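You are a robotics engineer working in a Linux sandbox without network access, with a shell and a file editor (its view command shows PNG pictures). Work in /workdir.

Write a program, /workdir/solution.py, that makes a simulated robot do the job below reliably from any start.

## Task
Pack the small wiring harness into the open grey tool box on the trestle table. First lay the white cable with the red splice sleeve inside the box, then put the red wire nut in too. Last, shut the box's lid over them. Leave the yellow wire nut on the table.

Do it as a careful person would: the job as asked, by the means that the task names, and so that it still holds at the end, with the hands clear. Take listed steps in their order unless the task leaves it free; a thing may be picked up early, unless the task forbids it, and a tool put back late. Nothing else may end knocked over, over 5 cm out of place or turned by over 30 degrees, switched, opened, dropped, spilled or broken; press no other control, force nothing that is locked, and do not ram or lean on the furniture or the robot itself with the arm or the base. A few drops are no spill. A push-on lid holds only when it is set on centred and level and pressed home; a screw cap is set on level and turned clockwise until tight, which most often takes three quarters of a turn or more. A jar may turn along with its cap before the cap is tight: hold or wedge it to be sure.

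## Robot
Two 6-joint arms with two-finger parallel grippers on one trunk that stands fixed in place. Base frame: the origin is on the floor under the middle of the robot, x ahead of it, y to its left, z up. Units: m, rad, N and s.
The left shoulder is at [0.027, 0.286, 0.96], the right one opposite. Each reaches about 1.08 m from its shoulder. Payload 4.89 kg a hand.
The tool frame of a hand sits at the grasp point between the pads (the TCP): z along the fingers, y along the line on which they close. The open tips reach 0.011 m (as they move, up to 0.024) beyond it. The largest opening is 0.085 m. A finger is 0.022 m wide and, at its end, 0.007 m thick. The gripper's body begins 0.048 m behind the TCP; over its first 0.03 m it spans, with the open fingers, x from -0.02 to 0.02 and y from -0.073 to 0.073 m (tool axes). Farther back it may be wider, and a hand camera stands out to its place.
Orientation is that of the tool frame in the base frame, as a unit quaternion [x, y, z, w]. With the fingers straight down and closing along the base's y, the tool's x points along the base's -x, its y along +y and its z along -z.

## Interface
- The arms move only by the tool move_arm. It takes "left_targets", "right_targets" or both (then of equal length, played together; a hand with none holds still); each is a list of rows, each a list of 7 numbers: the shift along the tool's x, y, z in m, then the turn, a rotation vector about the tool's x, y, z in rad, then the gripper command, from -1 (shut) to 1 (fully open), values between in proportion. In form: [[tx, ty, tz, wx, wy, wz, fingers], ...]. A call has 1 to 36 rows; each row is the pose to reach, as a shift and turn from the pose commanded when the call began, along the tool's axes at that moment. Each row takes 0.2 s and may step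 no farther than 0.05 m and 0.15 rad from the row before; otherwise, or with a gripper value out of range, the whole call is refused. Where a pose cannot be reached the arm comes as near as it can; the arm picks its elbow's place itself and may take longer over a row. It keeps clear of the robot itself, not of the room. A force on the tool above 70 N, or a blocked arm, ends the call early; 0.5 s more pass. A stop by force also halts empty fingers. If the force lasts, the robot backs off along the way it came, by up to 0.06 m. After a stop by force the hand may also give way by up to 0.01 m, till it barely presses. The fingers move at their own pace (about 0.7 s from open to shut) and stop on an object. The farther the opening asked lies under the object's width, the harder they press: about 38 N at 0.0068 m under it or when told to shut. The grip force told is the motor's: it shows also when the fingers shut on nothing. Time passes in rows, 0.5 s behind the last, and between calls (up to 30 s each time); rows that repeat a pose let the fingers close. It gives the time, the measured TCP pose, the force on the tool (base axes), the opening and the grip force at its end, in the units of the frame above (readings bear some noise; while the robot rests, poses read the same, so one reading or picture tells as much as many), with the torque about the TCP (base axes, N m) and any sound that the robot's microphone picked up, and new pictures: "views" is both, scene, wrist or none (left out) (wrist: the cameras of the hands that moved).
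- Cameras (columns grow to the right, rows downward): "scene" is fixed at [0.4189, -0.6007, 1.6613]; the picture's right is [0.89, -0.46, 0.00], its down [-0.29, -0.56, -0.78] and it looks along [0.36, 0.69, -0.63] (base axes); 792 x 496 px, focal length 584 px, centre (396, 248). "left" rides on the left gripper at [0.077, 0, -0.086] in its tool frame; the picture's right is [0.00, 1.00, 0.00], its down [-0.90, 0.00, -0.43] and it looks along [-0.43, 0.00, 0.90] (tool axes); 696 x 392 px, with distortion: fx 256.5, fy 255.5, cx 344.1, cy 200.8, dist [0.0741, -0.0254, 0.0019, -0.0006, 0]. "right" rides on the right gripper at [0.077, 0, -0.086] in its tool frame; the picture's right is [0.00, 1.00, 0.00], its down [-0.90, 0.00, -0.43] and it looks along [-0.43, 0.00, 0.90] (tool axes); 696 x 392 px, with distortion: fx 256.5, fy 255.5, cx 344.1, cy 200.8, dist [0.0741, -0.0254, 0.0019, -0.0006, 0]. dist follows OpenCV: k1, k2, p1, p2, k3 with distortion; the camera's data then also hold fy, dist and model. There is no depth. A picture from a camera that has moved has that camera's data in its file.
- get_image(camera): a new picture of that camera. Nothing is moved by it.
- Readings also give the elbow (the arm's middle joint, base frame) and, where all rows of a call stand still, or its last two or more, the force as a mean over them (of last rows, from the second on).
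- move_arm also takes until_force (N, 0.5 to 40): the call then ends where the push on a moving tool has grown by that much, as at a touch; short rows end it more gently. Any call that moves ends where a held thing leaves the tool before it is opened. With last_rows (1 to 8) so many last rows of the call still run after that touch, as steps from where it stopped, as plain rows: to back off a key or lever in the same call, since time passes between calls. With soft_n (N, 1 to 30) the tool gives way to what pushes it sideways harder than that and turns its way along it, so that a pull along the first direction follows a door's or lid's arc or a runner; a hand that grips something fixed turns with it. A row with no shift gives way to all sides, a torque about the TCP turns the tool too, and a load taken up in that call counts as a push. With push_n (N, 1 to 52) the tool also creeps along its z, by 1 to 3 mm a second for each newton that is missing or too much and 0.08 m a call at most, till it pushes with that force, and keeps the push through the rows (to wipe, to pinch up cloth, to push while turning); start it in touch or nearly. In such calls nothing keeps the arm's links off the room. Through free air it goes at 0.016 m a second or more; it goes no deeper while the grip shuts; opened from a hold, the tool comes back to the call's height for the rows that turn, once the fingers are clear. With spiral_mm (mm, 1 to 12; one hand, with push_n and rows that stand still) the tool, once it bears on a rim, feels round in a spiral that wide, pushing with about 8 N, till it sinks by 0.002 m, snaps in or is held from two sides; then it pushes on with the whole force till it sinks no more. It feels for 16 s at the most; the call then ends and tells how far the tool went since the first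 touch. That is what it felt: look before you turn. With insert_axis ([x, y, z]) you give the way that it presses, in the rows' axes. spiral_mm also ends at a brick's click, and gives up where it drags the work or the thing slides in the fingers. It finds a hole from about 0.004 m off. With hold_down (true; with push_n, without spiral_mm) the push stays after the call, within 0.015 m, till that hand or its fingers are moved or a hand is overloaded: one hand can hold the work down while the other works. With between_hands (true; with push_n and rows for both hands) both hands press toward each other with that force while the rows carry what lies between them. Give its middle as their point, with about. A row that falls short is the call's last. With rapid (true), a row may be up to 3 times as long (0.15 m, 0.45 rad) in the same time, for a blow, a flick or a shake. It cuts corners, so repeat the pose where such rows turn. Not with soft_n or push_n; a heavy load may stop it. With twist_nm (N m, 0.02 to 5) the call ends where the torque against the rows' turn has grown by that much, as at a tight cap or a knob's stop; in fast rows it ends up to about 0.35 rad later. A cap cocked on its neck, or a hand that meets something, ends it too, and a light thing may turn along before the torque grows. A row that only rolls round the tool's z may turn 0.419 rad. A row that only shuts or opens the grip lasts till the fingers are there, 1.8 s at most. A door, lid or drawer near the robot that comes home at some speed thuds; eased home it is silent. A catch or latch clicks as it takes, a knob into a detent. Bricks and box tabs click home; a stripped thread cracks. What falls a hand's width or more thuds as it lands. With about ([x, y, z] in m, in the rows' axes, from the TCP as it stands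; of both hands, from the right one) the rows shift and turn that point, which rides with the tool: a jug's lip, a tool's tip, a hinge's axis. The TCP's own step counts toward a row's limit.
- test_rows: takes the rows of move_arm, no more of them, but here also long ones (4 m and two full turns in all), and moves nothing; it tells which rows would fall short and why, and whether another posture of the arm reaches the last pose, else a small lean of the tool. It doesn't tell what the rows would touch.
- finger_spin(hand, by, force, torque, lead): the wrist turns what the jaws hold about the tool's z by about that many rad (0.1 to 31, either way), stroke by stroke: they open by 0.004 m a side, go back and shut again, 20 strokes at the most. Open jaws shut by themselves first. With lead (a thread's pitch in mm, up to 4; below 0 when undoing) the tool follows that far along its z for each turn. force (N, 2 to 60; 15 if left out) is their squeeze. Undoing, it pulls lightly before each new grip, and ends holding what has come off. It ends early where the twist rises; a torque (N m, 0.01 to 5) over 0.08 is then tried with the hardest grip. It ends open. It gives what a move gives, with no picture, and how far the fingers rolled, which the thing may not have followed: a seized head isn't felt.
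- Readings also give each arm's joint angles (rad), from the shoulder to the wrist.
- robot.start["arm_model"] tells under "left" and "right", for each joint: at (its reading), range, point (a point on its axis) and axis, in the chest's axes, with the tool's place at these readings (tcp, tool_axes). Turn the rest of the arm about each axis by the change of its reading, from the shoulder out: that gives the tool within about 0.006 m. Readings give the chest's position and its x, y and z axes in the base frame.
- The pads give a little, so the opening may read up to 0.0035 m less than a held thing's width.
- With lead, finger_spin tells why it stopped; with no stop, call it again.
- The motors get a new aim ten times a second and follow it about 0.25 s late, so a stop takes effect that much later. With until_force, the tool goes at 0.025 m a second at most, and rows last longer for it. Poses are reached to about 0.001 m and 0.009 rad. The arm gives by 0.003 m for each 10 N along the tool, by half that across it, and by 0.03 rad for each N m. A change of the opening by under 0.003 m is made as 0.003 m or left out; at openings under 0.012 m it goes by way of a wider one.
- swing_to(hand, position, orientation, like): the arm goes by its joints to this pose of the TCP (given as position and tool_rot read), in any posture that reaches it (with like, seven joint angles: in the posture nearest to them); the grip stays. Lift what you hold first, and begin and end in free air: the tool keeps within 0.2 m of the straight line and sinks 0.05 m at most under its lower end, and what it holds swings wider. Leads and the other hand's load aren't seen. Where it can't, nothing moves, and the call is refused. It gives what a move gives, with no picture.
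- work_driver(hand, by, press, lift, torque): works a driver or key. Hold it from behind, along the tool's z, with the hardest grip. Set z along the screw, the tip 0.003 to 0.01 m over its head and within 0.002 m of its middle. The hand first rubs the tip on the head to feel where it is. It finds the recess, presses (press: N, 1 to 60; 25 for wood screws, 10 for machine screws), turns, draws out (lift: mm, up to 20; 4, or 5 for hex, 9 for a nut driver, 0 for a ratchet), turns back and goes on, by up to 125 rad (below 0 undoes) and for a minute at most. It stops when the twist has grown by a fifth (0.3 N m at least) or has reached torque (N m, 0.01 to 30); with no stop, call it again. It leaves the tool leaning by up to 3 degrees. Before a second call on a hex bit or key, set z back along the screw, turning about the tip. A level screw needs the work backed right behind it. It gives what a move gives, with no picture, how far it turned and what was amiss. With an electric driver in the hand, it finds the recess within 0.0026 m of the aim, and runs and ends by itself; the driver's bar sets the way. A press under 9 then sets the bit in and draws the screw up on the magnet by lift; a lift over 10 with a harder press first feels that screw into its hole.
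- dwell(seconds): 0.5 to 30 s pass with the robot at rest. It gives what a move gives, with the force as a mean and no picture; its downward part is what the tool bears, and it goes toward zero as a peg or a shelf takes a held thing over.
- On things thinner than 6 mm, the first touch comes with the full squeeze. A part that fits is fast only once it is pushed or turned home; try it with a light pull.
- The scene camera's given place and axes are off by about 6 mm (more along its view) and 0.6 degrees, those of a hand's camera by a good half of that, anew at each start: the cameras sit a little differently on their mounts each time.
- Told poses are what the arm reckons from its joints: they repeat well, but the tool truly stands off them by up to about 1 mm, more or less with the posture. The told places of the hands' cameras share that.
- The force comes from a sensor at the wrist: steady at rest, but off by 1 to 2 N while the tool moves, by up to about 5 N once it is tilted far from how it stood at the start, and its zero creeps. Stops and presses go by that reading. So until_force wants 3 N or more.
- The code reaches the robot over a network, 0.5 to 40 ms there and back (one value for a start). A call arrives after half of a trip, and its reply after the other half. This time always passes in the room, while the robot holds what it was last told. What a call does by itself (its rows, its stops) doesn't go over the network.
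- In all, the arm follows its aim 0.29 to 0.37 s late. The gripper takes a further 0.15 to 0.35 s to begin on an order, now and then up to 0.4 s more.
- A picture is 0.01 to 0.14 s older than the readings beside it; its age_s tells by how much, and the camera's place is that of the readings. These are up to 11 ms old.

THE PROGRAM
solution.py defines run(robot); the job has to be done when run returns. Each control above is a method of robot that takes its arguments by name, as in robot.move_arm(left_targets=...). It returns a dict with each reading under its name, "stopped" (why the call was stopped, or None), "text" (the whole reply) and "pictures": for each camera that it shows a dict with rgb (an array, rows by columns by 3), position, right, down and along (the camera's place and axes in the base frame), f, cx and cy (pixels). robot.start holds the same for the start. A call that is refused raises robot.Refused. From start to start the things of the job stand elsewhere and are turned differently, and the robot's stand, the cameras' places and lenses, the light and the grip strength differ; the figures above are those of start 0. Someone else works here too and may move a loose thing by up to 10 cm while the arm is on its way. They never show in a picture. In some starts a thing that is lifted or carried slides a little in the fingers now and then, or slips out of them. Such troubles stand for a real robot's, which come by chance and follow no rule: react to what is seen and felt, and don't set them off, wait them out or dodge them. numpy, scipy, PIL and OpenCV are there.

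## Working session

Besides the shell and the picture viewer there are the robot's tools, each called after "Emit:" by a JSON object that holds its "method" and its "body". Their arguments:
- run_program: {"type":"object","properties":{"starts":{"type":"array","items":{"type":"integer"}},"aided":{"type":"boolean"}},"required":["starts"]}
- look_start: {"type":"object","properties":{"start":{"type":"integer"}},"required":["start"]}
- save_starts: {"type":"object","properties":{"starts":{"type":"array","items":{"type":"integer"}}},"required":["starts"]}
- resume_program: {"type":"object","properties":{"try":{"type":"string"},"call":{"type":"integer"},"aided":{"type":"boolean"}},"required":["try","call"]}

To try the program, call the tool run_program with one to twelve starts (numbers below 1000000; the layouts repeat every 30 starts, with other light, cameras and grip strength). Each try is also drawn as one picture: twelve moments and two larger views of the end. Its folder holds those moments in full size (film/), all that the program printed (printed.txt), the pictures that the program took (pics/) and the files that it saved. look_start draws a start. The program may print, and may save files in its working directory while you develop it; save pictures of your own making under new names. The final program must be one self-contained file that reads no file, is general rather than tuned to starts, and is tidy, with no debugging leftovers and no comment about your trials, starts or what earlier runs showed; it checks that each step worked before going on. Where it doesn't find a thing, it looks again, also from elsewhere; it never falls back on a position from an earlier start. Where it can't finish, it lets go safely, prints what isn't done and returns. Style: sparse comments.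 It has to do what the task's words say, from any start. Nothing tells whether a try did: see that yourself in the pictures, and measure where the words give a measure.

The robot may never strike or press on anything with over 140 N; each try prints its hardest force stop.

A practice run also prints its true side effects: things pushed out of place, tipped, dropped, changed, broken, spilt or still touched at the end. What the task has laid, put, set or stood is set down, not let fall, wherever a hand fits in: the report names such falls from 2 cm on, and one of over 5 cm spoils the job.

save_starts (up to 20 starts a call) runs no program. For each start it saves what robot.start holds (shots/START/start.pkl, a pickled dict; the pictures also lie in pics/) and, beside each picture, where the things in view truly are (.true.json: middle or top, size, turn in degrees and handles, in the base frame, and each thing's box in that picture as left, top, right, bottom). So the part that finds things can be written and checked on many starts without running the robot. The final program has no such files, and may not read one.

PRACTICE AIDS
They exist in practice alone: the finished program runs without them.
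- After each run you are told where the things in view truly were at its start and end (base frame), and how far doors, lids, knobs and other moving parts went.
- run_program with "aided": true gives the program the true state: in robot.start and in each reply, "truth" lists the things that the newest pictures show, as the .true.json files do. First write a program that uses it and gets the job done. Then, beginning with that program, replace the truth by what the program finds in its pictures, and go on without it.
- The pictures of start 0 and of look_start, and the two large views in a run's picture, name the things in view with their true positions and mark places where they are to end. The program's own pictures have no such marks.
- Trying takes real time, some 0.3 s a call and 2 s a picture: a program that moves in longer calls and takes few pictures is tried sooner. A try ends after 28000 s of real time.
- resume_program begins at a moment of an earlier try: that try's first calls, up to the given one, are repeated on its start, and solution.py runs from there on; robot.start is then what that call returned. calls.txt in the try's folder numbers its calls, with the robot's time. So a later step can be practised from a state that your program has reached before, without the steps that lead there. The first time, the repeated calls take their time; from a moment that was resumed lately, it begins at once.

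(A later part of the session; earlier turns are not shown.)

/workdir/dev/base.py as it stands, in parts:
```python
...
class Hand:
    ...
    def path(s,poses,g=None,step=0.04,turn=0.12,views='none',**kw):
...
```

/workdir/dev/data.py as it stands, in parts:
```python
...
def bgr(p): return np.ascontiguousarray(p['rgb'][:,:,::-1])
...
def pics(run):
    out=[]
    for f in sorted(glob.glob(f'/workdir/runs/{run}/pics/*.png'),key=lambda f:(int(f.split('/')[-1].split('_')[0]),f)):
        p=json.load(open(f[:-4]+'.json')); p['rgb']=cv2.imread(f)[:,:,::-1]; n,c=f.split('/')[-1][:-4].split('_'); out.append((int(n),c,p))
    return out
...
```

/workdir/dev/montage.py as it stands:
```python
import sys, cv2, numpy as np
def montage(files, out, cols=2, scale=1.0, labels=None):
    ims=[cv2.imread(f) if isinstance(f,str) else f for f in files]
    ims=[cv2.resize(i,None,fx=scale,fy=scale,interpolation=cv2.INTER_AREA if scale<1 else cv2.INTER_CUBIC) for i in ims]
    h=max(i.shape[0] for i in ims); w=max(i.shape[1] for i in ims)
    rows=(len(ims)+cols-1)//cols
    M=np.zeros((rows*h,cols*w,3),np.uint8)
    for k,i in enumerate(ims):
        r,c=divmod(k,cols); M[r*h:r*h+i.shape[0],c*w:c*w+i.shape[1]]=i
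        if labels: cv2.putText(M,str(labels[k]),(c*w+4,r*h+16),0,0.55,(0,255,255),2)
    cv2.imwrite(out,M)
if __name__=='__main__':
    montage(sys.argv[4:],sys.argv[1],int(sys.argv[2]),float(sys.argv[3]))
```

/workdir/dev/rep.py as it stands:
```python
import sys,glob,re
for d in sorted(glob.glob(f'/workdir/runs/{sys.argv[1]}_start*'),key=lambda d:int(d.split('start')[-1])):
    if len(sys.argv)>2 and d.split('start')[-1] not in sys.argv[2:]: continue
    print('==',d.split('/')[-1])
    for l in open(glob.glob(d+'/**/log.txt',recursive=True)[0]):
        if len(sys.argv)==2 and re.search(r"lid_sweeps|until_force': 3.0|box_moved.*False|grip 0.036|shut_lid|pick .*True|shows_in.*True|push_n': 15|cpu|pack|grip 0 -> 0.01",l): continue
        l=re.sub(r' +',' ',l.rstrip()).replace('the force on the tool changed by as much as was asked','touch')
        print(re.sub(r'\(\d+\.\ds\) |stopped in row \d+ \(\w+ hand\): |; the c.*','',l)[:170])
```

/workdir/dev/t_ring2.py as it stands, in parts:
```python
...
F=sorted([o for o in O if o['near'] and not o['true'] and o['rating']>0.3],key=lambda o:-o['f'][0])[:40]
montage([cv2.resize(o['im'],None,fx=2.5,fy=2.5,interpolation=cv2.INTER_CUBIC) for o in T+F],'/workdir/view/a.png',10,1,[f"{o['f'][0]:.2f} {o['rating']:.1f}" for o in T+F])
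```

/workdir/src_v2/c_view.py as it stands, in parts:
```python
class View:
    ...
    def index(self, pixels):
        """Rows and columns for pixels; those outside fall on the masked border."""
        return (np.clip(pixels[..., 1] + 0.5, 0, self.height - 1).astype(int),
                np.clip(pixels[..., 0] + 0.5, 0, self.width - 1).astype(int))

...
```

Emit:
{"method": "run_program", "body": {"starts": [190,205,209,180,200,201], "aided": true}}

```text
start 190: the program ran to its end; ended at 214 s after 79 calls; force stops 0; side effects: none; picture: runs/021_start190/film.png
truly, at the start (base frame, m): sleeved cable splice middle [0.683, 0.442, 0.78], turned 26.0 degrees; tool box middle [0.69, -0.1, 0.836], turned -90.0 degrees; wire nut middle [0.823, 0.177, 0.788], turned -147.0 degrees; tool box lid middle [0.865, -0.1, 0.992], turned to 105.0 degrees (shut 0.0, open 105.0)
truly, at the end (base frame, m): sleeved cable splice middle [0.69, -0.052, 0.784], turned -60.0 degrees; tool box middle [0.69, -0.1, 0.836], turned -90.0 degrees; wire nut middle [0.691, -0.177, 0.792], turned -117.0 degrees; tool box lid middle [0.689, -0.1, 0.942], turned to -0.0 degrees (shut 0.0, open 105.0)
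truly, parts that move: tool box lid turns from 0 (shut) to 105 (open) degrees: 105 at the start, -0 to 105 on the way, -0 at the end; screw gun chuck turns from 0 (shut) to 360 (open) degrees: -0 at the start, -0 to -0 on the way, -0 at the end; first cleat screw slides from 0 (shut) to 10 (open) mm: 0 at the start, 0 to 0 on the way, 0 at the end; second cleat screw slides from 0 (shut) to 10 (open) mm: 0 at the start, 0 to 0 on the way, 0 at the end; third cleat screw slides from 0 (shut) to 16 (open) mm: -0 at the start, -0 to -0 on the way, -0 at the end; screw gun direction switch slides from 0 (shut) to 8 (open) mm: 0 at the start, 0 to 0 on the way, 0 at the end; screw gun trigger slides from 0 (shut) to 8 (open) mm: -0 at the start, -0 to -0 on the way, -0 at the end; table charger switch turns from 0 (shut) to 52 (open) degrees: -0 at the start, -0 to -0 on the way, -0 at the end

start 205: the program ran to its end; ended at 261 s after 102 calls; force stops 0; side effects: none; picture: runs/021_start205/film.png
truly, at the start (base frame, m): sleeved cable splice middle [0.763, 0.423, 0.78], turned -27.0 degrees; tool box middle [0.747, -0.077, 0.836], turned 92.0 degrees; wire nut middle [1.035, 0.341, 0.788], turned 99.0 degrees; tool box lid middle [0.572, -0.084, 0.992], turned to 105.0 degrees (shut 0.0, open 105.0)
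truly, at the end (base frame, m): sleeved cable splice middle [0.714, -0.107, 0.784], turned -73.0 degrees; tool box middle [0.747, -0.077, 0.836], turned 92.0 degrees; wire nut middle [0.73, -0.006, 0.792], turned -10.0 degrees; tool box lid middle [0.748, -0.077, 0.942], turned to -0.0 degrees (shut 0.0, open 105.0)
truly, parts that move: tool box lid turns from 0 (shut) to 105 (open) degrees: 105 at the start, -0 to 105 on the way, -0 at the end; screw gun chuck turns from 0 (shut) to 360 (open) degrees: -0 at the start, -0 to -0 on the way, -0 at the end; first cleat screw slides from 0 (shut) to 10 (open) mm: 0 at the start, 0 to 0 on the way, 0 at the end; second cleat screw slides from 0 (shut) to 10 (open) mm: 0 at the start, 0 to 0 on the way, 0 at the end; third cleat screw slides from 0 (shut) to 16 (open) mm: -0 at the start, -0 to -0 on the way, -0 at the end; screw gun direction switch slides from 0 (shut) to 8 (open) mm: 0 at the start, 0 to 0 on the way, 0 at the end; screw gun trigger slides from 0 (shut) to 8 (open) mm: -0 at the start, -0 to -0 on the way, -0 at the end; table charger switch turns from 0 (shut) to 52 (open) degrees: -0 at the start, -0 to -0 on the way, -0 at the end

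start 209: the program ran to its end; ended at 253 s after 99 calls; force stops 0; side effects: none; picture: runs/021_start209/film.png
truly, at the start (base frame, m): sleeved cable splice middle [0.723, 0.443, 0.78], turned -21.0 degrees; tool box middle [0.691, -0.065, 0.836], turned -92.0 degrees; wire nut middle [0.957, 0.193, 0.788], turned -78.0 degrees; tool box lid middle [0.866, -0.071, 0.992], turned to 105.0 degrees (shut 0.0, open 105.0)
truly, at the end (base frame, m): sleeved cable splice middle [0.691, -0.014, 0.784], turned -62.0 degrees; tool box middle [0.691, -0.065, 0.836], turned -92.0 degrees; wire nut middle [0.688, -0.143, 0.792], turned -122.0 degrees; tool box lid middle [0.689, -0.065, 0.942], turned to -0.0 degrees (shut 0.0, open 105.0)
truly, parts that move: tool box lid turns from 0 (shut) to 105 (open) degrees: 105 at the start, -0 to 105 on the way, -0 at the end; screw gun chuck turns from 0 (shut) to 360 (open) degrees: -0 at the start, -0 to -0 on the way, -0 at the end; first cleat screw slides from 0 (shut) to 10 (open) mm: 0 at the start, 0 to 0 on the way, 0 at the end; second cleat screw slides from 0 (shut) to 10 (open) mm: 0 at the start, 0 to 0 on the way, 0 at the end; third cleat screw slides from 0 (shut) to 16 (open) mm: -0 at the start, -0 to -0 on the way, -0 at the end; screw gun direction switch slides from 0 (shut) to 8 (open) mm: 0 at the start, 0 to 0 on the way, 0 at the end; screw gun trigger slides from 0 (shut) to 8 (open) mm: -0 at the start, -0 to -0 on the way, -0 at the end; pack five release button turns from 0 (shut) to 12 (open) degrees: -0 at the start, -0 to -0 on the way, -0 at the end

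start 180: the program ran to its end; ended at 999 s after 425 calls; force stops 0; side effects: none; picture: runs/021_start180/film.png
truly, at the start (base frame, m): sleeved cable splice middle [0.391, 0.118, 0.78], turned 92.0 degrees; tool box middle [0.889, -0.047, 0.836], turned 4.0 degrees; wire nut middle [0.671, 0.273, 0.788], turned 99.0 degrees; tool box lid middle [0.876, 0.127, 0.992], turned to 105.0 degrees (shut 0.0, open 105.0)
truly, at the end (base frame, m): sleeved cable splice middle [0.842, -0.047, 0.784], turned 34.0 degrees; tool box middle [0.889, -0.047, 0.837], turned 4.0 degrees; wire nut middle [0.784, 0.242, 0.782], turned -112.0 degrees; tool box lid middle [0.876, 0.127, 0.992], turned to 105.0 degrees (shut 0.0, open 105.0); mesh tape roll middle [0.34, 0.48, 0.851], turned 90.0 degrees
truly, parts that move: tool box lid turns from 0 (shut) to 105 (open) degrees: 105 at the start, 105 to 105 on the way, 105 at the end; screw gun chuck turns from 0 (shut) to 360 (open) degrees: -0 at the start, -0 to -0 on the way, -0 at the end; second cleat screw slides from 0 (shut) to 10 (open) mm: 0 at the start, 0 to 0 on the way, 0 at the end; first cleat screw slides from 0 (shut) to 10 (open) mm: 0 at the start, 0 to 0 on the way, 0 at the end; third cleat screw slides from 0 (shut) to 16 (open) mm: -0 at the start, -0 to -0 on the way, -0 at the end; screw gun trigger slides from 0 (shut) to 8 (open) mm: -0 at the start, -0 to -0 on the way, -0 at the end; pack five release button turns from 0 (shut) to 12 (open) degrees: -0 at the start, -0 to -0 on the way, -0 at the end; screw gun direction switch slides from 0 (shut) to 8 (open) mm: 0 at the start, 0 to 0 on the way, 0 at the end
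Not done: put the red wire nut in, shut the lid (the red wire nut could not be picked up)

start 200: the program ran to its end; ended at 253 s after 95 calls; force stops 0; side effects: none; picture: runs/021_start200/film.png
truly, at the start (base frame, m): sleeved cable splice middle [0.421, -0.016, 0.78], turned 77.0 degrees; tool box middle [0.892, 0.022, 0.836], turned -170.0 degrees; wire nut middle [0.53, 0.311, 0.788], turned 137.0 degrees; tool box lid middle [0.922, -0.15, 0.992], turned to 105.0 degrees (shut 0.0, open 105.0); first cleat screw middle [0.42, 0.25, 0.819], slid to 0.0 (shut 0.0, open 0.01); screw box middle [0.51, 0.48, 0.872], turned 20.0 degrees
truly, at the end (base frame, m): sleeved cable splice middle [0.817, 0.01, 0.784], turned 40.0 degrees; tool box middle [0.892, 0.022, 0.836], turned -170.0 degrees; wire nut middle [0.875, -0.011, 0.792], turned -146.0 degrees; tool box lid middle [0.892, 0.023, 0.942], turned to -0.0 degrees (shut 0.0, open 105.0)
truly, parts that move: tool box lid turns from 0 (shut) to 105 (open) degrees: 105 at the start, -0 to 105 on the way, -0 at the end; first cleat screw slides from 0 (shut) to 10 (open) mm: 0 at the start, 0 to 0 on the way, 0 at the end; screw gun chuck turns from 0 (shut) to 360 (open) degrees: -0 at the start, -0 to -0 on the way, -0 at the end; second cleat screw slides from 0 (shut) to 10 (open) mm: 0 at the start, 0 to 0 on the way, 0 at the end; third cleat screw slides from 0 (shut) to 16 (open) mm: -0 at the start, -0 to -0 on the way, -0 at the end; screw gun direction switch slides from 0 (shut) to 8 (open) mm: 0 at the start, 0 to 0 on the way, 0 at the end; screw gun trigger slides from 0 (shut) to 8 (open) mm: -0 at the start, -0 to -0 on the way, -0 at the end;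 table charger switch turns from 0 (shut) to 52 (open) degrees: -0 at the start, -0 to -0 on the way, -0 at the end

start 201: the program ran to its end; ended at 230 s after 81 calls; force stops 0; side effects: none; picture: runs/021_start201/film.png
truly, at the start (base frame, m): sleeved cable splice middle [0.452, -0.062, 0.78], turned -50.0 degrees; tool box middle [0.861, -0.032, 0.836], turned 5.0 degrees; wire nut middle [0.501, 0.143, 0.788], turned 64.0 degrees; tool box lid middle [0.845, 0.142, 0.992], turned to 105.0 degrees (shut 0.0, open 105.0)
truly, at the end (base frame, m): tool box middle [0.861, -0.032, 0.836], turned 5.0 degrees; tool box lid middle [0.861, -0.033, 0.942], turned to -0.0 degrees (shut 0.0, open 105.0); mesh tape roll middle [0.34, 0.48, 0.851], turned 90.0 degrees
truly, parts that move: tool box lid turns from 0 (shut) to 105 (open) degrees: 105 at the start, -0 to 105 on the way, -0 at the end; screw gun chuck turns from 0 (shut) to 360 (open) degrees: -0 at the start, -0 to -0 on the way, -0 at the end; second cleat screw slides from 0 (shut) to 10 (open) mm: 0 at the start, 0 to 0 on the way, 0 at the end; first cleat screw slides from 0 (shut) to 10 (open) mm: 0 at the start, 0 to 0 on the way, 0 at the end; third cleat screw slides from 0 (shut) to 16 (open) mm: -0 at the start, -0 to -0 on the way, -0 at the end; screw gun direction switch slides from 0 (shut) to 8 (open) mm: 0 at the start, 0 to 0 on the way, 0 at the end; screw gun trigger slides from 0 (shut) to 8 (open) mm: -0 at the start, -0 to -0 on the way, -0 at the end; pack five release button turns from 0 (shut) to 12 (open) degrees: -0 at the start, -0 to -0 on the way, -0 at the end
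```

```bash
cd /workdir && python3 dev/brief.py 021 && python3 dev/rep.py 021 180 | cut -c1-200 | sed -n 1,140p
```

```text
021_start180 box[3, 4] L C l- r2 g12 set | L N l- r13 g14 SLIP@164z0.97 thud L L N l- r- l17 g0 L N l- r- l35 r- TOUCH6@256 TOUCH6@258 RAKE L L N l- r- l33 r- STOP w 15 (left hand): the arm was blocked (forearm on something outside); the com [] nogo L N l- r- l31 r- TOUCH6@335 L m-none L L H H H H L L H H H H H H H H H H L L L L N l- r- l43 r- TOUCH6@494 TOUCH6@496 RAKE L m-none L L N l- r- l34 r- TOUCH6@562 L m-none L L H H H H L H H H H H L H H H H L H L L L L N l- r- l44 r- TOUCH6@713 L N l- r- l30 r- TOUCH6@754 RAKE L L N l- r- l30 r- TOUCH6@802 L N l- r- l36 r- TOUCH6@845 L N l- r- l47 r- TOUCH6@886 TOUCH6@887 RAKE L m-none L N l- r- l30 r- TOUCH6@950 L N l- r- l45 r- TOUCH6@991 Not done: put the red wire nut in, shut the lid (the red wire nut could not be picked up)
021_start190 box[0, -2] L C l2 g12 set | L N l3 g16 set | click shut 
021_start200 box[1, 2] L C l2 g12 set | L N l20 GONE@130 L N l38 r- g23 set | click shut 
021_start201 box[2, -1] L C l- r2 g12 set | L N l- r19 g14 set | click shut 
021_start205 box[0, -2] L C l13 GONE@65 L L C l14 g12 set | L N l25 r- g24 set | click shut 
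021_start209 box[-1, 0] L C l2 GONE@65 L L C l1 g12 set | L N l14 g16 set | click shut 
== 021_start180
[ 20.0] find_box [ 0.8917 -0.0431] 4.4 err [2.6798 3.889 ] 0.4
[ 40.3] look_at [0.3892 0.1207 0.782 ] 0 left 3275
[ 51.8] measure the cable [0.3906 0.1183 0.7817] r 1.00 yaw 91 ground 0.775 miss 0.5 pts 1650 ERR [-0.4 0.3 1.7]
[ 51.8] handling left none
[ 51.8] handling right [0.3906 0.1183 0.801 ] z [ 0. 0. -1.] y [-1. -0.02 0. ] cost 2.5
[ 69.8] shows_in True
[ 74.8] shows_in True
[ 77.2] grip 0 -> 0.012 [0.3903 0.1181 0.8009]
[ 80.3] pick True right gap 0.012
[ 85.6] box_moved False [ 0.8917 -0.0431] 4.4 err [2.6798 3.889 ] 0.4
[ 99.1] grip 0.036 -> 0.0361 [ 0.8421 -0.0468 0.8033]
[ 102.3] set_down True local [-0.05 -0. 0.0303] z [ 0. 0. -1.] y [-0.57 0.82 0. ] cost 2.2
[ 102.3] pack the cable [-0.0494 -0.0012 0.026 ]
[ 111.2] look_at [0.6771 0.2796 0.782 ] 0 left 1353
[ 125.2] measure the red wire nut [0.6709 0.2726 0.7811] r 1.00 yaw 100 ground 0.775 miss 0.5 pts 7116 ERR [-0.1 -0.4 -6.9]
[ 125.2] handling left none
[ 125.2] handling right [0.6611 0.2734 0.8081] z [ 0.34 -0.03 -0.94] y [-0.94 0.07 -0.34] cost 13.1
[ 154.4] shows_in True
[ 159.3] shows_in True
[ 161.7] grip 0 -> 0.0143 [0.6607 0.2736 0.8088]
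[ 164.5] . right {} [0.6014 0.278 0.9725] F [ 0.4 -1.1 -1.5] gap 0.0 the held thing left the tool
[ 164.5] !! heard: thud
[ 165.5] pick False right gap 0.0
[ 175.9] look_at [0.6709 0.2726 0.7811] 0 left 1405
[ 178.2] look_at [0.7618 0.2547 0.782 ] 0 left 848
[ 191.4] measure the red wire nut [0.7691 0.2559 0.7813] r 0.40 yaw 157 ground 0.775 miss 0.2 pts 8718 ERR [ 1.1 -2.1 -0.7]
[ 191.4] handling left none
[ 191.4] handling right none
[ 191.4] handling left [0.7555 0.2666 0.8033] z [ 0.39 -0.31 -0.87] y [-0.62 -0.78 0. ] cost 17.4
[ 205.4] shows_in True
[ 210.5] shows_in True
[ 212.9] grip 0 -> 0.0 [0.7562 0.2664 0.8034]
[ 215.2] grip 0.036 -> 0.0361 [0.7563 0.2664 0.8034]
[ 218.5] pick False left gap 0.0361
[ 220.8] look_at [0.7691 0.2559 0.7813] 0 left 825
[ 233.7] measure the red wire nut [0.7831 0.2399 0.7814] r 0.63 yaw 139 ground 0.775 miss 0.9 pts 7227 ERR [-0.9 -2.1 -0.6]
[ 233.7] handling left none
[ 233.7] handling right none
[ 233.7] handling left [0.7826 0.2479 0.8033] z [ 0.02 -0.34 -0.94] y [-1. -0.06 0. ] cost 35.1
[ 233.7] handling right none
[ 233.7] rakes left 71 [0.7811 0.2417 0.8007] [0.7428 0.2754 0.8007] z [ 0.43 -0.38 -0.82] y [-0.62 0.54 -0.57]
[ 256.7] . left {'until_force': 6.0} [0.7713 0.2508 0.8377] F [ 1.2 -0.6 2.4] gap 0.0 touch; the []
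[ 258.1] . left {'until_force': 6.0} [0.7712 0.2508 0.8377] F [1.2 0.2 1.8] gap 0.0 touch
[ 265.4] rake True
[ 268.1] look_at [0.7831 0.2399 0.7814] 0 left 614
[ 270.6] look_at [0.7831 0.2399 0.7814] 0 left 614
[ 282.8] measure the red wire nut [0.7779 0.236 0.7821] r 0.87 yaw 126 ground 0.775 miss 1.2 pts 9471 ERR [-6.1 -6. 0.1]
[ 282.8] handling left none
[ 282.8] handling right none
[ 282.8] handling left [0.7752 0.2509 0.8067] z [ 0.09 -0.51 -0.85] y [-0.99 0.07 -0.15] cost 33.8
[ 282.8] handling right none
[ 298.9] . left {} [0.7567 0.3367 0.9796] F [1.2 0.6 0.7] gap 0.0364 the arm was blocked (forearm on something outside)
[ 298.9] go FAILED left 1 [0.7567 0.3367 0.9796] [0.7568 0.3523 0.975 ]
[ 298.9] pick False left gap 0.0364
[ 301.1] look_at [0.7779 0.236 0.7821] 0 left 598
[ 313.9] measure the red wire nut [0.7822 0.2416 0.7818] r 1.00 yaw 131 ground 0.775 miss 0.7 pts 7293 ERR [-1.8 -0.4 -0.2]
[ 313.9] handling left none
[ 313.9] handling right none
[ 313.9] handling left [0.7806 0.2449 0.8025] z [ 0.07 -0.16 -0.98] y [0.9 0.43 0. ] cost 31.5
[ 313.9] handling right none
[ 333.2] shows_in True
[ 335.0] . left {'until_force': 6.0} [0.7776 0.2509 0.8421] F [-0.6 -0.2 2.3] gap 0.0364 touch
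[ 337.7] pick False left gap 0.0367
[ 343.1] look_at [0.7822 0.2416 0.7818] 0 left 615
[ 357.1] measure the red wire nut at [0.779 0.2343 0.782 ] rating 0.88: none
[ 360.2] look_at [0.8147 0.5189 0.782 ] 0 left 459
[ 365.1] look_at [0.7822 0.2416 0.7818] 0 left 615
[ 369.2] look_at [0.7 0.15 0.775] 0.17 left 958
[ 375.1] look_at [ 0.792 -0.0508 0.775 ] 0.17 left 579
[ 377.2] look_at [ 0.7 -0.1 0.775] 0.17 left 642
[ 380.7] look_at [ 0.45 -0.1 0.775] 0.17 left 2061
[ 386.2] look_at [0.8354 0.2545 0.782 ] 0 left 498
[ 393.4] look_at [0.5712 0.4364 0.782 ] 0 left 1421
[ 396.3] look_at [0.45 0.4 0.775] 0.17 left 1746
[ 399.4] look_at [0.7 0.4 0.775] 0.17 left 1102
[ 404.6] look_at [0.95 0.4 0.775] 0.17 left 384
[ 406.8] look_at [0.95 0.15 0.775] 0.17 left 78
[ 409.8] look_at [ 0.9914 -0.0354 0.775 ] 0.17 left 224
[ 412.1] look_at [ 0.95 -0.1 0.775] 0.17 left 252
[ 426.1] look_at [ 0.95 -0.4 0.775] 0.17 right 395
[ 429.3] look_at [ 0.7 -0.4 0.775] 0.17 right 1116
[ 432.6] look_at [ 0.45 -0.4 0.775] 0.17 right 1749
[ 442.2] look_at [0.45 0.15 0.775] 0.17 left 2581
[ 446.4] look_at [0.8435 0.5294 0.782 ] 0 left 339
[ 451.9] look_at [0.2622 0.1548 0.782 ] 0 left 2981
[ 460.2] look_at [0.8354 0.2545 0.782 ] 0 left 498
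[ 463.0] look_at [0.7822 0.2416 0.7818] 0 left 615
[ 475.3] measure the red wire nut [0.783 0.2425 0.782 ] r 0.90 yaw 145 ground 0.775 miss 0.5 pts 8625 ERR [-1. 0.5 0. ]
[ 475.3] handling left none
[ 475.3] handling right none
[ 475.3] handling left [0.7856 0.2498 0.8033] z [-0.12 -0.32 -0.94] y [-0.94 0.34 0. ] cost 43.4
[ 475.3] handling right none
[ 475.3] rakes left 83 [0.7837 0.242 0.8017] [0.7419 0.2712 0.8017] z [ 0.35 -0.24 -0.91] y [-0.74 0.52 -0.42]
[ 494.6] . left {'until_force': 6.0} [0.7753 0.2472 0.84 ] F [1.9 0. 1.2] gap 0.0 touch
[ 496.0] . left {'until_force': 6.0} [0.775 0.2475 0.8399] F [1.6 0.3 1.7] gap 0.0 touch
[ 503.2] rake True
[ 505.9] look_at [0.783 0.2425 0.782 ] 0 left 627
[ 518.1] measure the red wire nut at [0.7791 0.2342 0.782 ] rating 0.81: none
[ 520.9] look_at [0.8139 0.5191 0.782 ] 0 left 460
[ 525.8] look_at [0.783 0.2425 0.782 ] 0 left 627
[ 538.9] measure the red wire nut [0.7829 0.24 0.7812] r 0.86 yaw 126 ground 0.775 miss 1.0 pts 8847 ERR [-1.1 -2. -0.8]
[ 538.9] handling left none
[ 538.9] handling right none
[ 538.9] handling left [0.7737 0.2506 0.8095] z [ 0.31 -0.21 -0.93] y [-0.94 0.09 -0.34] cost 34.8
[ 538.9] handling right none
[ 562.5] . left {'until_force': 6.0} [0.7657 0.2562 0.8341] F [-0.8 0.4 2.3] gap 0.0364 touch
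[ 565.5] pick False left gap 0.0364
[ 567.6] look_at [0.7829 0.24 0.7812] 0 left 614
[ 580.4] measure the red wire nut at [0.7817 0.232 0.782 ] rating 0.95: none
[ 583.4] look_at [0.8169 0.518 0.782 ] 0 left 457
[ 588.2] look_at [0.7829 0.24 0.7812] 0 left 614
[ 592.4] look_at [0.7 0.15 0.775] 0.17 left 958
[ 598.3] look_at [ 0.792 -0.0508 0.775 ] 0.17 left 579
[ 600.4] look_at [ 0.7 -0.1 0.775] 0.17 left 642
[ 603.9] look_at [ 0.45 -0.1 0.775] 0.17 left 2061
[ 609.0] look_at [0.8349 0.2529 0.782 ] 0 left 492
[ 611.7] look_at [0.95 0.15 0.775] 0.17 left 78
[ 614.2] look_at [ 0.9914 -0.0354 0.775 ] 0.17 left 224
[ 616.6] look_at [ 0.95 -0.1 0.775] 0.17 left 252
[ 629.7] look_at [ 0.95 -0.4 0.775] 0.17 right 395
[ 632.9] look_at [ 0.7 -0.4 0.775] 0.17 right 1116
[ 635.8] look_at [ 0.6222 -0.329 0.782 ] 0 right 2201
[ 639.0] look_at [ 0.45 -0.4 0.775] 0.17 right 1749
[ 648.8] look_at [0.45 0.15 0.775] 0.17 left 2581
[ 652.3] look_at [0.45 0.4 0.775] 0.17 left 1746
[ 655.5] look_at [0.7 0.4 0.775] 0.17 left 1102
[ 658.4] look_at [0.5759 0.4104 0.782 ] 0 left 1593
[ 663.6] look_at [0.95 0.4 0.775] 0.17 left 384
[ 666.3] look_at [0.8373 0.4983 0.782 ] 0 left 545
[ 672.8] look_at [0.8349 0.2529 0.782 ] 0 left 492
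[ 676.0] look_at [0.5759 0.4104 0.782 ] 0 left 1593
[ 679.2] look_at [0.7829 0.24 0.7812] 0 left 614
[ 691.4] measure the red wire nut [0.7829 0.2427 0.7821] r 0.89 yaw 143 ground 0.775 miss 0.9 pts 8604 ERR [-1.1 0.7 0.1]
[ 691.4] handling left none
[ 691.4] handling right none
[ 691.4] handling left [0.7693 0.2528 0.8033] z [ 0.4 -0.3 -0.87] y [-0.6 -0.8 0. ] cost 44.7
[ 691.4] handling right none
[ 713.2] . left {'until_force': 6.0} [0.7587 0.2605 0.8272] F [1.2 0.8 0.1] gap 0.0364 touch
[ 716.4] pick False left gap 0.0364
```

View /workdir/runs/021_start180/film.png

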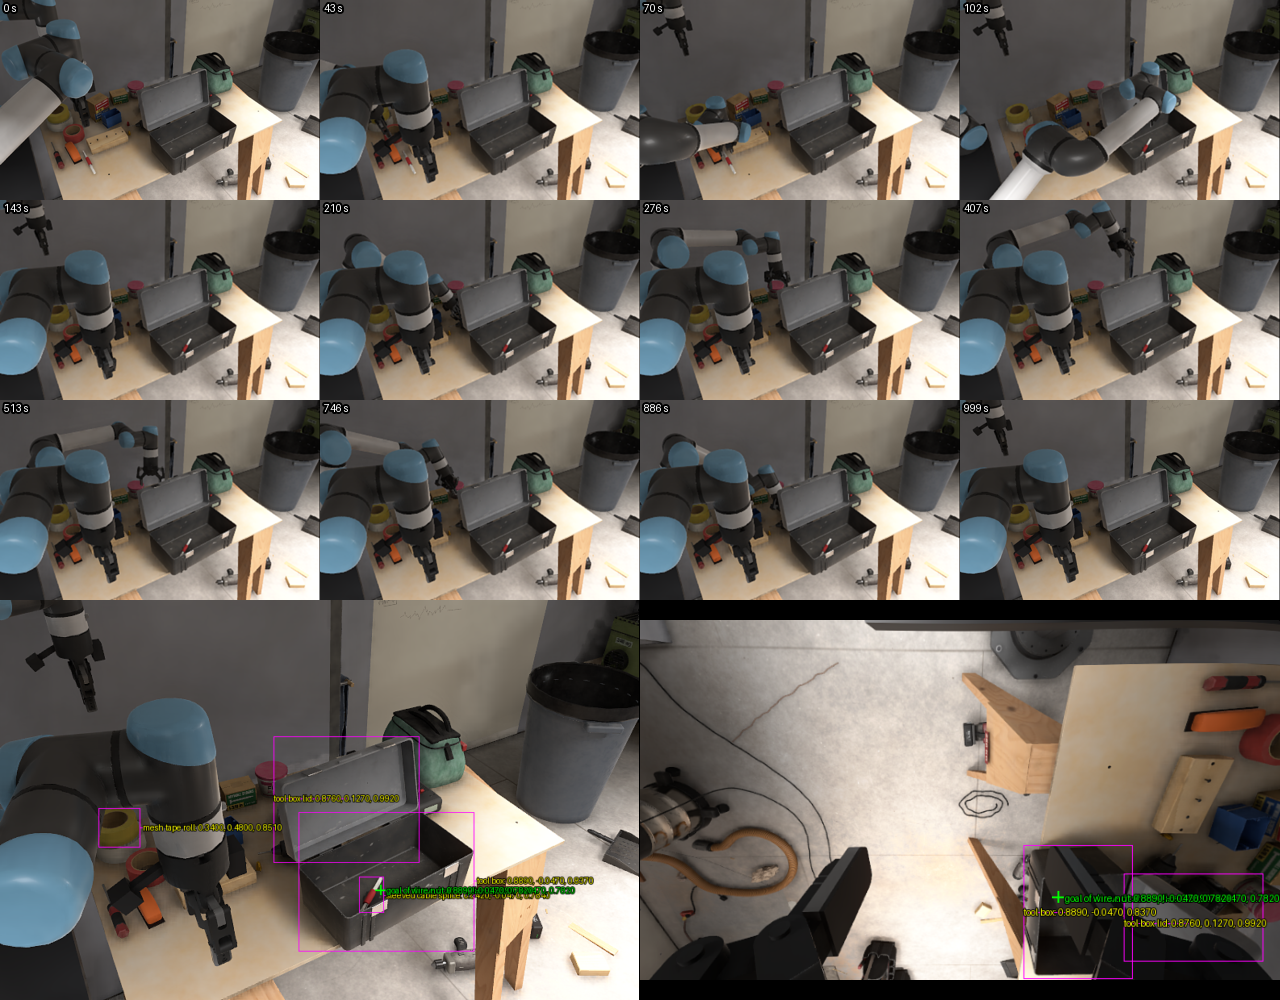

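```bash
cd /workdir && cat dev/data.py && ls runs/021_start180/ runs/021_start180/pics | head -80 && grep -n "get_image" runs/021_start180/calls.txt | head -70
```

```text
import pickle,glob,json,numpy as np,cv2,sys
sys.path.insert(0,'/workdir/dev')
from montage import montage
STARTS=[60, 62, 63, 67, 69, 71, 73, 76, 80, 85, 87, 89]
def load(i): return pickle.load(open(glob.glob(f'/workdir/runs/006_start{i}/**/data.pkl',recursive=True)[0],'rb'))
def truth(i):
    T={}
    for t in json.load(open(f'/workdir/shots/{i%30}/pics/000_scene.true.json'))['things']: T.setdefault(t['name'],t)
    return T
def bgr(p): return np.ascontiguousarray(p['rgb'][:,:,::-1])
def lib(*parts):
    g={}
    for f in parts or sorted(glob.glob('/workdir/src/*.py')): exec(compile(open(f).read(),f,'exec'),g)
    return g
class FakeArm:
    def __init__(s,p,gap=0.085):
        ax=np.array([p['right'],p['down'],p['along']]); a=np.arcsin(0.43)
        Rc=np.array([[0,1,0],[-np.cos(a),0,-np.sin(a)],[-np.sin(a),0,np.cos(a)]])
        s.R=ax.T@Rc; s.p=np.array(p['position'])-s.R@[0.077,0,-0.086]; s.gap=gap
def mkview(g,c,p,gap=0.085): return g['View'](p,None if c=='scene' else FakeArm(p,gap))
def topview(g,v,centre,radius=0.17,cell=0.0008,z=0.775):
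    n=int(2*radius/cell); im=g['warp'](v.rgb*(0.5+0.5*v.clear[...,None]).astype(np.float32),v.plane(np.array([centre[0]-radius,centre[1]-radius,z]),[cell,0,0],[0,cell,0]),(n,n))
    return np.ascontiguousarray(np.clip(im*110/np.median(im[im>0]),0,255).astype(np.uint8)[:,:,::-1])
def drawpts(im,P,centre,radius=0.17,cell=0.0008):
    col=cv2.applyColorMap(np.clip((P[:,2]-0.775)/0.1*255,0,255).astype(np.uint8)[:,None],cv2.COLORMAP_JET)[:,0]
    for q,c in zip(P,col): cv2.circle(im,(int((q[0]-centre[0]+radius)/cell),int((q[1]-centre[1]+radius)/cell)),1,tuple(map(int,c)),-1)
def pics(run):
    out=[]
    for f in sorted(glob.glob(f'/workdir/runs/{run}/pics/*.png'),key=lambda f:(int(f.split('/')[-1].split('_')[0]),f)):
        p=json.load(open(f[:-4]+'.json')); p['rgb']=cv2.imread(f)[:,:,::-1]; n,c=f.split('/')[-1][:-4].split('_'); out.append((int(n),c,p))
    return out
def stereo_sets(run):
    """runs of five wrist pictures with one orientation, plus the next picture"""
    P=[q for q in pics(run) if q[1]!='scene']; S=[]; i=0
    while i+4<len(P):
        e=[np.array(q[2]['position']) for q in P[i:i+5]]
        if np.abs(np.array(e[1:])-e[0]-[[.04,0,0],[0,.04,0],[-.04,0,0],[0,-.04,0]]).max()<0.006: S.append(P[i:i+6]); i+=5
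        else: i+=1
    return S
runs/021_start180/:
calls.txt
film
film.png
log.txt
pics
printed.txt
solution.py

runs/021_start180/pics:
000_left.json
000_left.png
000_right.json
000_right.png
000_scene.json
000_scene.png
002_left.json
002_left.png
005_right.json
005_right.png
008_left.json
008_left.png
011_right.json
011_right.png
012_scene.json
012_scene.png
016_left.json
016_left.png
018_left.json
018_left.png
021_left.json
021_left.png
023_left.json
023_left.png
025_left.json
025_left.png
028_left.json
028_left.png
035_right.json
035_right.png
039_right.json
039_right.png
045_right.json
045_right.png
046_scene.json
046_scene.png
053_right.json
053_right.png
057_left.json
057_left.png
059_left.json
059_left.png
061_left.json
061_left.png
063_left.json
063_left.png
066_left.json
066_left.png
069_left.json
069_left.png
075_right.json
075_right.png
078_right.json
078_right.png
086_left.json
086_left.png
088_left.json
088_left.png
090_left.json
090_left.png
092_left.json
092_left.png
094_left.json
094_left.png
097_left.json
097_left.png
099_left.json
099_left.png
103_left.json
103_left.png
2:2 3.0 s get_image
4:4 6.0 s get_image
6:6 13.0 s get_image
8:8 20.0 s get_image
9:9 20.1 s get_image
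12:12 40.4 s get_image
14:14 41.4 s get_image
16:16 43.2 s get_image
18:18 45.0 s get_image
20:20 46.8 s get_image
22:22 51.8 s get_image
26:26 69.8 s get_image
29:29 74.8 s get_image
33:33 85.6 s get_image
34:34 85.7 s get_image
39:39 102.3 s get_image
42:42 111.2 s get_image
44:44 113.0 s get_image
46:46 114.9 s get_image
48:48 116.7 s get_image
50:50 118.4 s get_image
52:52 125.3 s get_image
56:56 154.5 s get_image
59:59 159.3 s get_image
65:65 175.9 s get_image
67:67 178.2 s get_image
69:69 180.1 s get_image
71:71 181.9 s get_image
73:73 183.7 s get_image
75:75 185.5 s get_image
77:77 191.4 s get_image
80:80 205.5 s get_image
83:83 210.5 s get_image
88:88 220.8 s get_image
90:90 222.6 s get_image
92:92 224.4 s get_image
94:94 226.2 s get_image
96:96 228.0 s get_image
98:98 233.7 s get_image
105:105 268.1 s get_image
107:107 270.6 s get_image
109:109 272.5 s get_image
111:111 274.3 s get_image
113:113 276.0 s get_image
115:115 277.8 s get_image
117:117 282.9 s get_image
120:120 301.1 s get_image
122:122 302.9 s get_image
124:124 304.7 s get_image
126:126 306.5 s get_image
128:128 308.4 s get_image
130:130 314.0 s get_image
133:133 333.2 s get_image
137:137 343.2 s get_image
139:139 345.0 s get_image
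141:141 346.8 s get_image
143:143 348.6 s get_image
145:145 350.4 s get_image
147:147 357.1 s get_image
149:149 360.2 s get_image
151:151 365.1 s get_image
153:153 369.2 s get_image
155:155 375.1 s get_image
157:157 377.2 s get_image
159:159 380.7 s get_image
161:161 386.3 s get_image
163:163 393.4 s get_image
165:165 396.3 s get_image
167:167 399.4 s get_image
169:169 404.6 s get_image
```

```bash
cd /workdir && ls runs/021_start180/pics | grep png | tr '\n' ' ' | cut -c1-1200; python3 - <<'E'
import sys; sys.path.insert(0,'/workdir/dev')
from data import *
P={n:p for n,c,p in pics('021_start180') if c!='scene'}
ks=sorted(P); print(ks[:60])
sel=[57,75,88,99,103,ks[ks.index(103)+1],ks[ks.index(103)+2],ks[ks.index(103)+7]]
ims=[cv2.convertScaleAbs(bgr(P[k]),alpha=1.4) for k in sel]
for k,im in zip(sel,ims): cv2.putText(im,str(k),(5,20),0,0.7,(0,255,0),2)
cv2.imwrite('view/a.png',np.vstack([np.hstack(ims[i:i+2]) for i in range(0,8,2)]))
E
```

```text
000_left.png 000_right.png 000_scene.png 002_left.png 005_right.png 008_left.png 011_right.png 012_scene.png 016_left.png 018_left.png 021_left.png 023_left.png 025_left.png 028_left.png 035_right.png 039_right.png 045_right.png 046_scene.png 053_right.png 057_left.png 059_left.png 061_left.png 063_left.png 066_left.png 069_left.png 075_right.png 078_right.png 086_left.png 088_left.png 090_left.png 092_left.png 094_left.png 097_left.png 099_left.png 103_left.png 107_left.png 112_left.png 115_left.png 117_left.png 119_left.png 121_left.png 123_left.png 132_left.png 134_left.png 136_left.png 138_left.png 140_left.png 143_left.png 145_left.png 149_left.png 151_left.png 153_left.png 155_left.png 157_left.png 159_left.png 163_left.png 167_left.png 170_left.png 172_left.png 174_left.png 176_left.png 178_left.png 180_left.png 183_left.png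 185_left.png 187_left.png 189_left.png 191_left.png 194_left.png 196_left.png 198_left.png 200_left.png 202_left.png 205_left.png 207_left.png 209_left.png 212_right.png 215_right.png 217_right.png 220_left.png 222_left.png 225_left.png 227_left.png 229_left.png 231_left.png 233_left.png 235_left.png 237_left.png 239_left.png 247_left.png 249_left.png 25
[0, 2, 5, 8, 11, 16, 18, 21, 23, 25, 28, 35, 39, 45, 53, 57, 59, 61, 63, 66, 69, 75, 78, 86, 88, 90, 92, 94, 97, 99, 103, 107, 112, 115, 117, 119, 121, 123, 132, 134, 136, 138, 140, 143, 145, 149, 151, 153, 155, 157, 159, 163, 167, 170, 172, 174, 176, 178, 180, 183]
```

View /workdir/view/a.png

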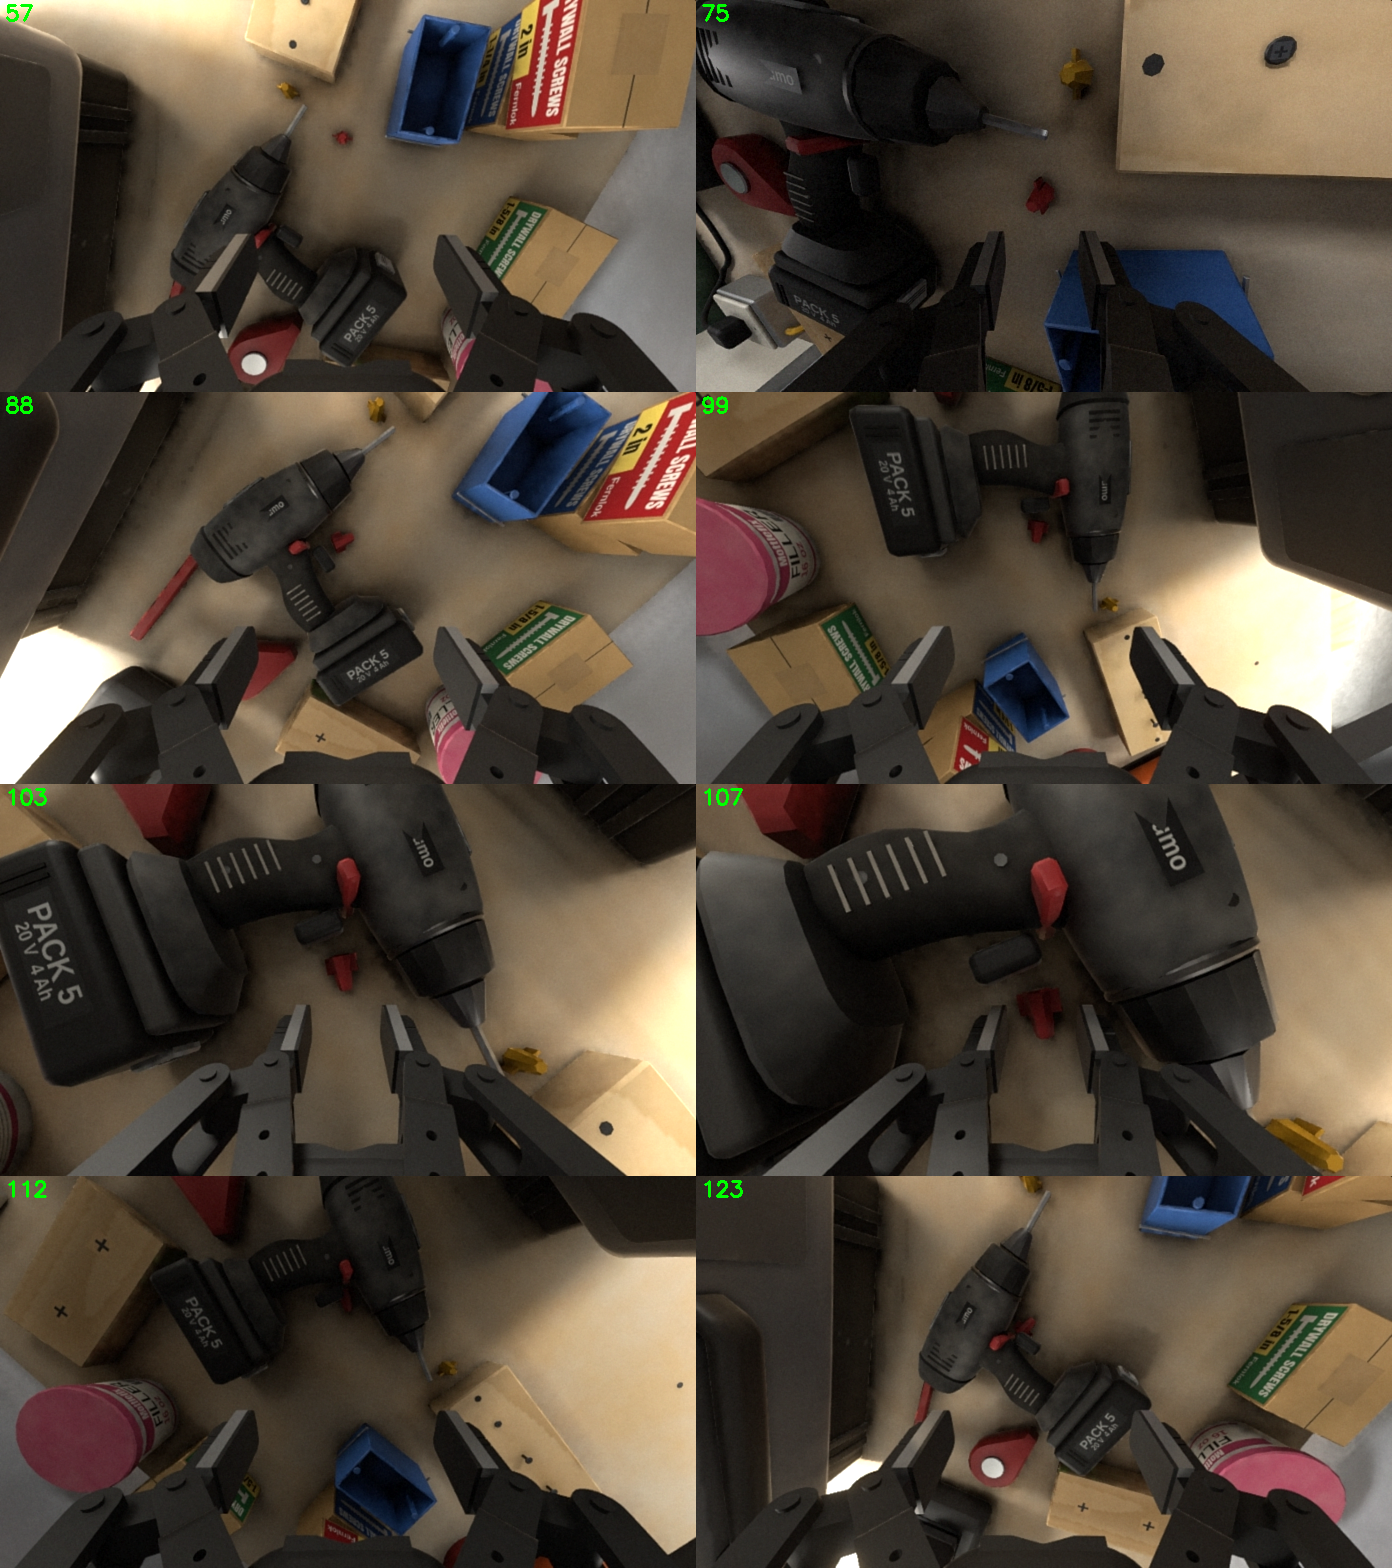

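```bash
cd /workdir && python3 - <<'E'
import glob,re,numpy as np
rows=[]
for f in sorted(glob.glob('runs/0*/log.txt')):
    cur=None;H={}
    for l in open(f):
        l=re.sub(r' +',' ',l)
        if ' measure ' in l and 'ground' in l: cur=l; H={}
        if ' handling ' in l and 'cost' in l:
            m=re.search(r'\) (\w+) \[(.*?)\] z \[(.*?)\] y \[(.*?)\] cost (\S+)',l)
            if m: H[m.group(1)]=m
        m=re.search(r'grip 0 -> (\S+) \[(.*?)\]',l)
        if m and cur and 'nut' in cur and H:
            p=np.array(m.group(2).split(),float)
            h=min(H.values(),key=lambda h:np.linalg.norm(np.array(h.group(2).split(),float)-p))
            if np.linalg.norm(np.array(h.group(2).split(),float)-p)>0.01: continue
            z=np.array(h.group(3).split(),float); y=np.array(h.group(4).split(),float); x=np.cross(y,z)
            c=np.array(re.search(r'nut \[(.*?)\]',cur).group(1).split(),float)
            e=re.search(r'ERR \[(.*?)\]',cur)
            if not e: continue
            e=np.array(e.group(1).split(),float)/1000; true=c-e
            loc=(true-p)@np.array([x,y,z]).T
            yaw=float(re.search(r'yaw (\S+)',cur).group(1))
            rel=(np.degrees(np.arctan2(y[1],y[0]))-yaw)%180
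            rows.append((true[2],f.split('/')[1],float(m.group(1)),np.degrees(np.arcsin(x[2])),np.degrees(np.arcsin(y[2])),loc[0]*1000,(0.024-loc[2])*1000,min(rel,180-rel)))
            H={}
for r in rows:
    if r[0]<0.7872 and not (0.7875<r[0]): print(f'{r[1]} z {r[0]:.3f} gap {r[2]*1000:.0f} pitch {r[3]:.0f} tilt {r[4]:.0f} x {r[5]:.1f} depth {r[6]:.1f} closing-vs-axis {r[7]:.0f}')
print('standing:')
for r in rows:
    if r[0]>=0.7872 and (abs(r[3])>15 or r[2]<0.003): print(f'{r[1]} z {r[0]:.3f} gap {r[2]*1000:.0f} pitch {r[3]:.0f} tilt {r[4]:.0f} x {r[5]:.1f} depth {r[6]:.1f}')
print(len(rows))
E
```

```text
016_start153 z 0.782 gap 19 pitch -10 tilt 0 x 1.5 depth 2.9 closing-vs-axis 90
016_start161 z 0.782 gap 18 pitch 0 tilt 0 x 1.2 depth 4.1 closing-vs-axis 90
016_start164 z 0.774 gap 0 pitch -30 tilt -17 x 5.1 depth -16.4 closing-vs-axis 64
016_start164 z 0.774 gap 14 pitch -20 tilt 0 x 4.0 depth -6.7 closing-vs-axis 15
017_start157 z 0.786 gap 0 pitch 30 tilt 0 x 1.2 depth -3.5 closing-vs-axis 45
017_start157 z 0.786 gap 0 pitch -30 tilt 0 x -0.4 depth -6.7 closing-vs-axis 60
017_start157 z 0.786 gap 18 pitch -30 tilt 0 x 2.4 depth 0.5 closing-vs-axis 59
017_start171 z 0.786 gap 19 pitch 20 tilt 0 x -1.6 depth 2.4 closing-vs-axis 75
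018_start164 z 0.786 gap 12 pitch 42 tilt 0 x 3.6 depth -6.6 closing-vs-axis 0
019_start153 z 0.786 gap 16 pitch -20 tilt 0 x 3.1 depth 0.7 closing-vs-axis 90
021_start180 z 0.782 gap 0 pitch 30 tilt 0 x 1.9 depth -1.8 closing-vs-axis 75
standing:
009_start90 z 0.788 gap 14 pitch -20 tilt -9 x -3.3 depth 1.6
009_start93 z 0.788 gap 15 pitch -20 tilt 0 x -2.2 depth 7.3
012_start111 z 0.788 gap 14 pitch 30 tilt 0 x 8.1 depth 1.5
012_start97 z 0.788 gap 15 pitch -20 tilt 0 x -1.3 depth 6.8
014_start135 z 0.788 gap 14 pitch -20 tilt 9 x 4.0 depth 3.1
014_start138 z 0.788 gap 12 pitch -30 tilt 9 x -7.2 depth -3.4
015_start143 z 0.788 gap 14 pitch -20 tilt 9 x 1.9 depth 3.2
015_start145 z 0.788 gap 18 pitch 20 tilt 9 x 2.1 depth 2.1
015_start146 z 0.788 gap 16 pitch -20 tilt 0 x 2.6 depth 8.8
016_start150 z 0.788 gap 13 pitch -20 tilt -9 x -1.9 depth 0.8
016_start164 z 0.788 gap 14 pitch -30 tilt 0 x -5.1 depth 3.5
016_start171 z 0.788 gap 14 pitch -30 tilt 0 x -7.3 depth 2.2
017_start171 z 0.788 gap 14 pitch -20 tilt 0 x -6.5 depth 5.5
019_start153 z 0.788 gap 15 pitch -20 tilt 0 x -1.5 depth 6.8
021_start201 z 0.788 gap 14 pitch -30 tilt 0 x -7.5 depth 2.0
021_start205 z 0.788 gap 24 pitch 20 tilt 0 x -0.5 depth 7.6
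60
```

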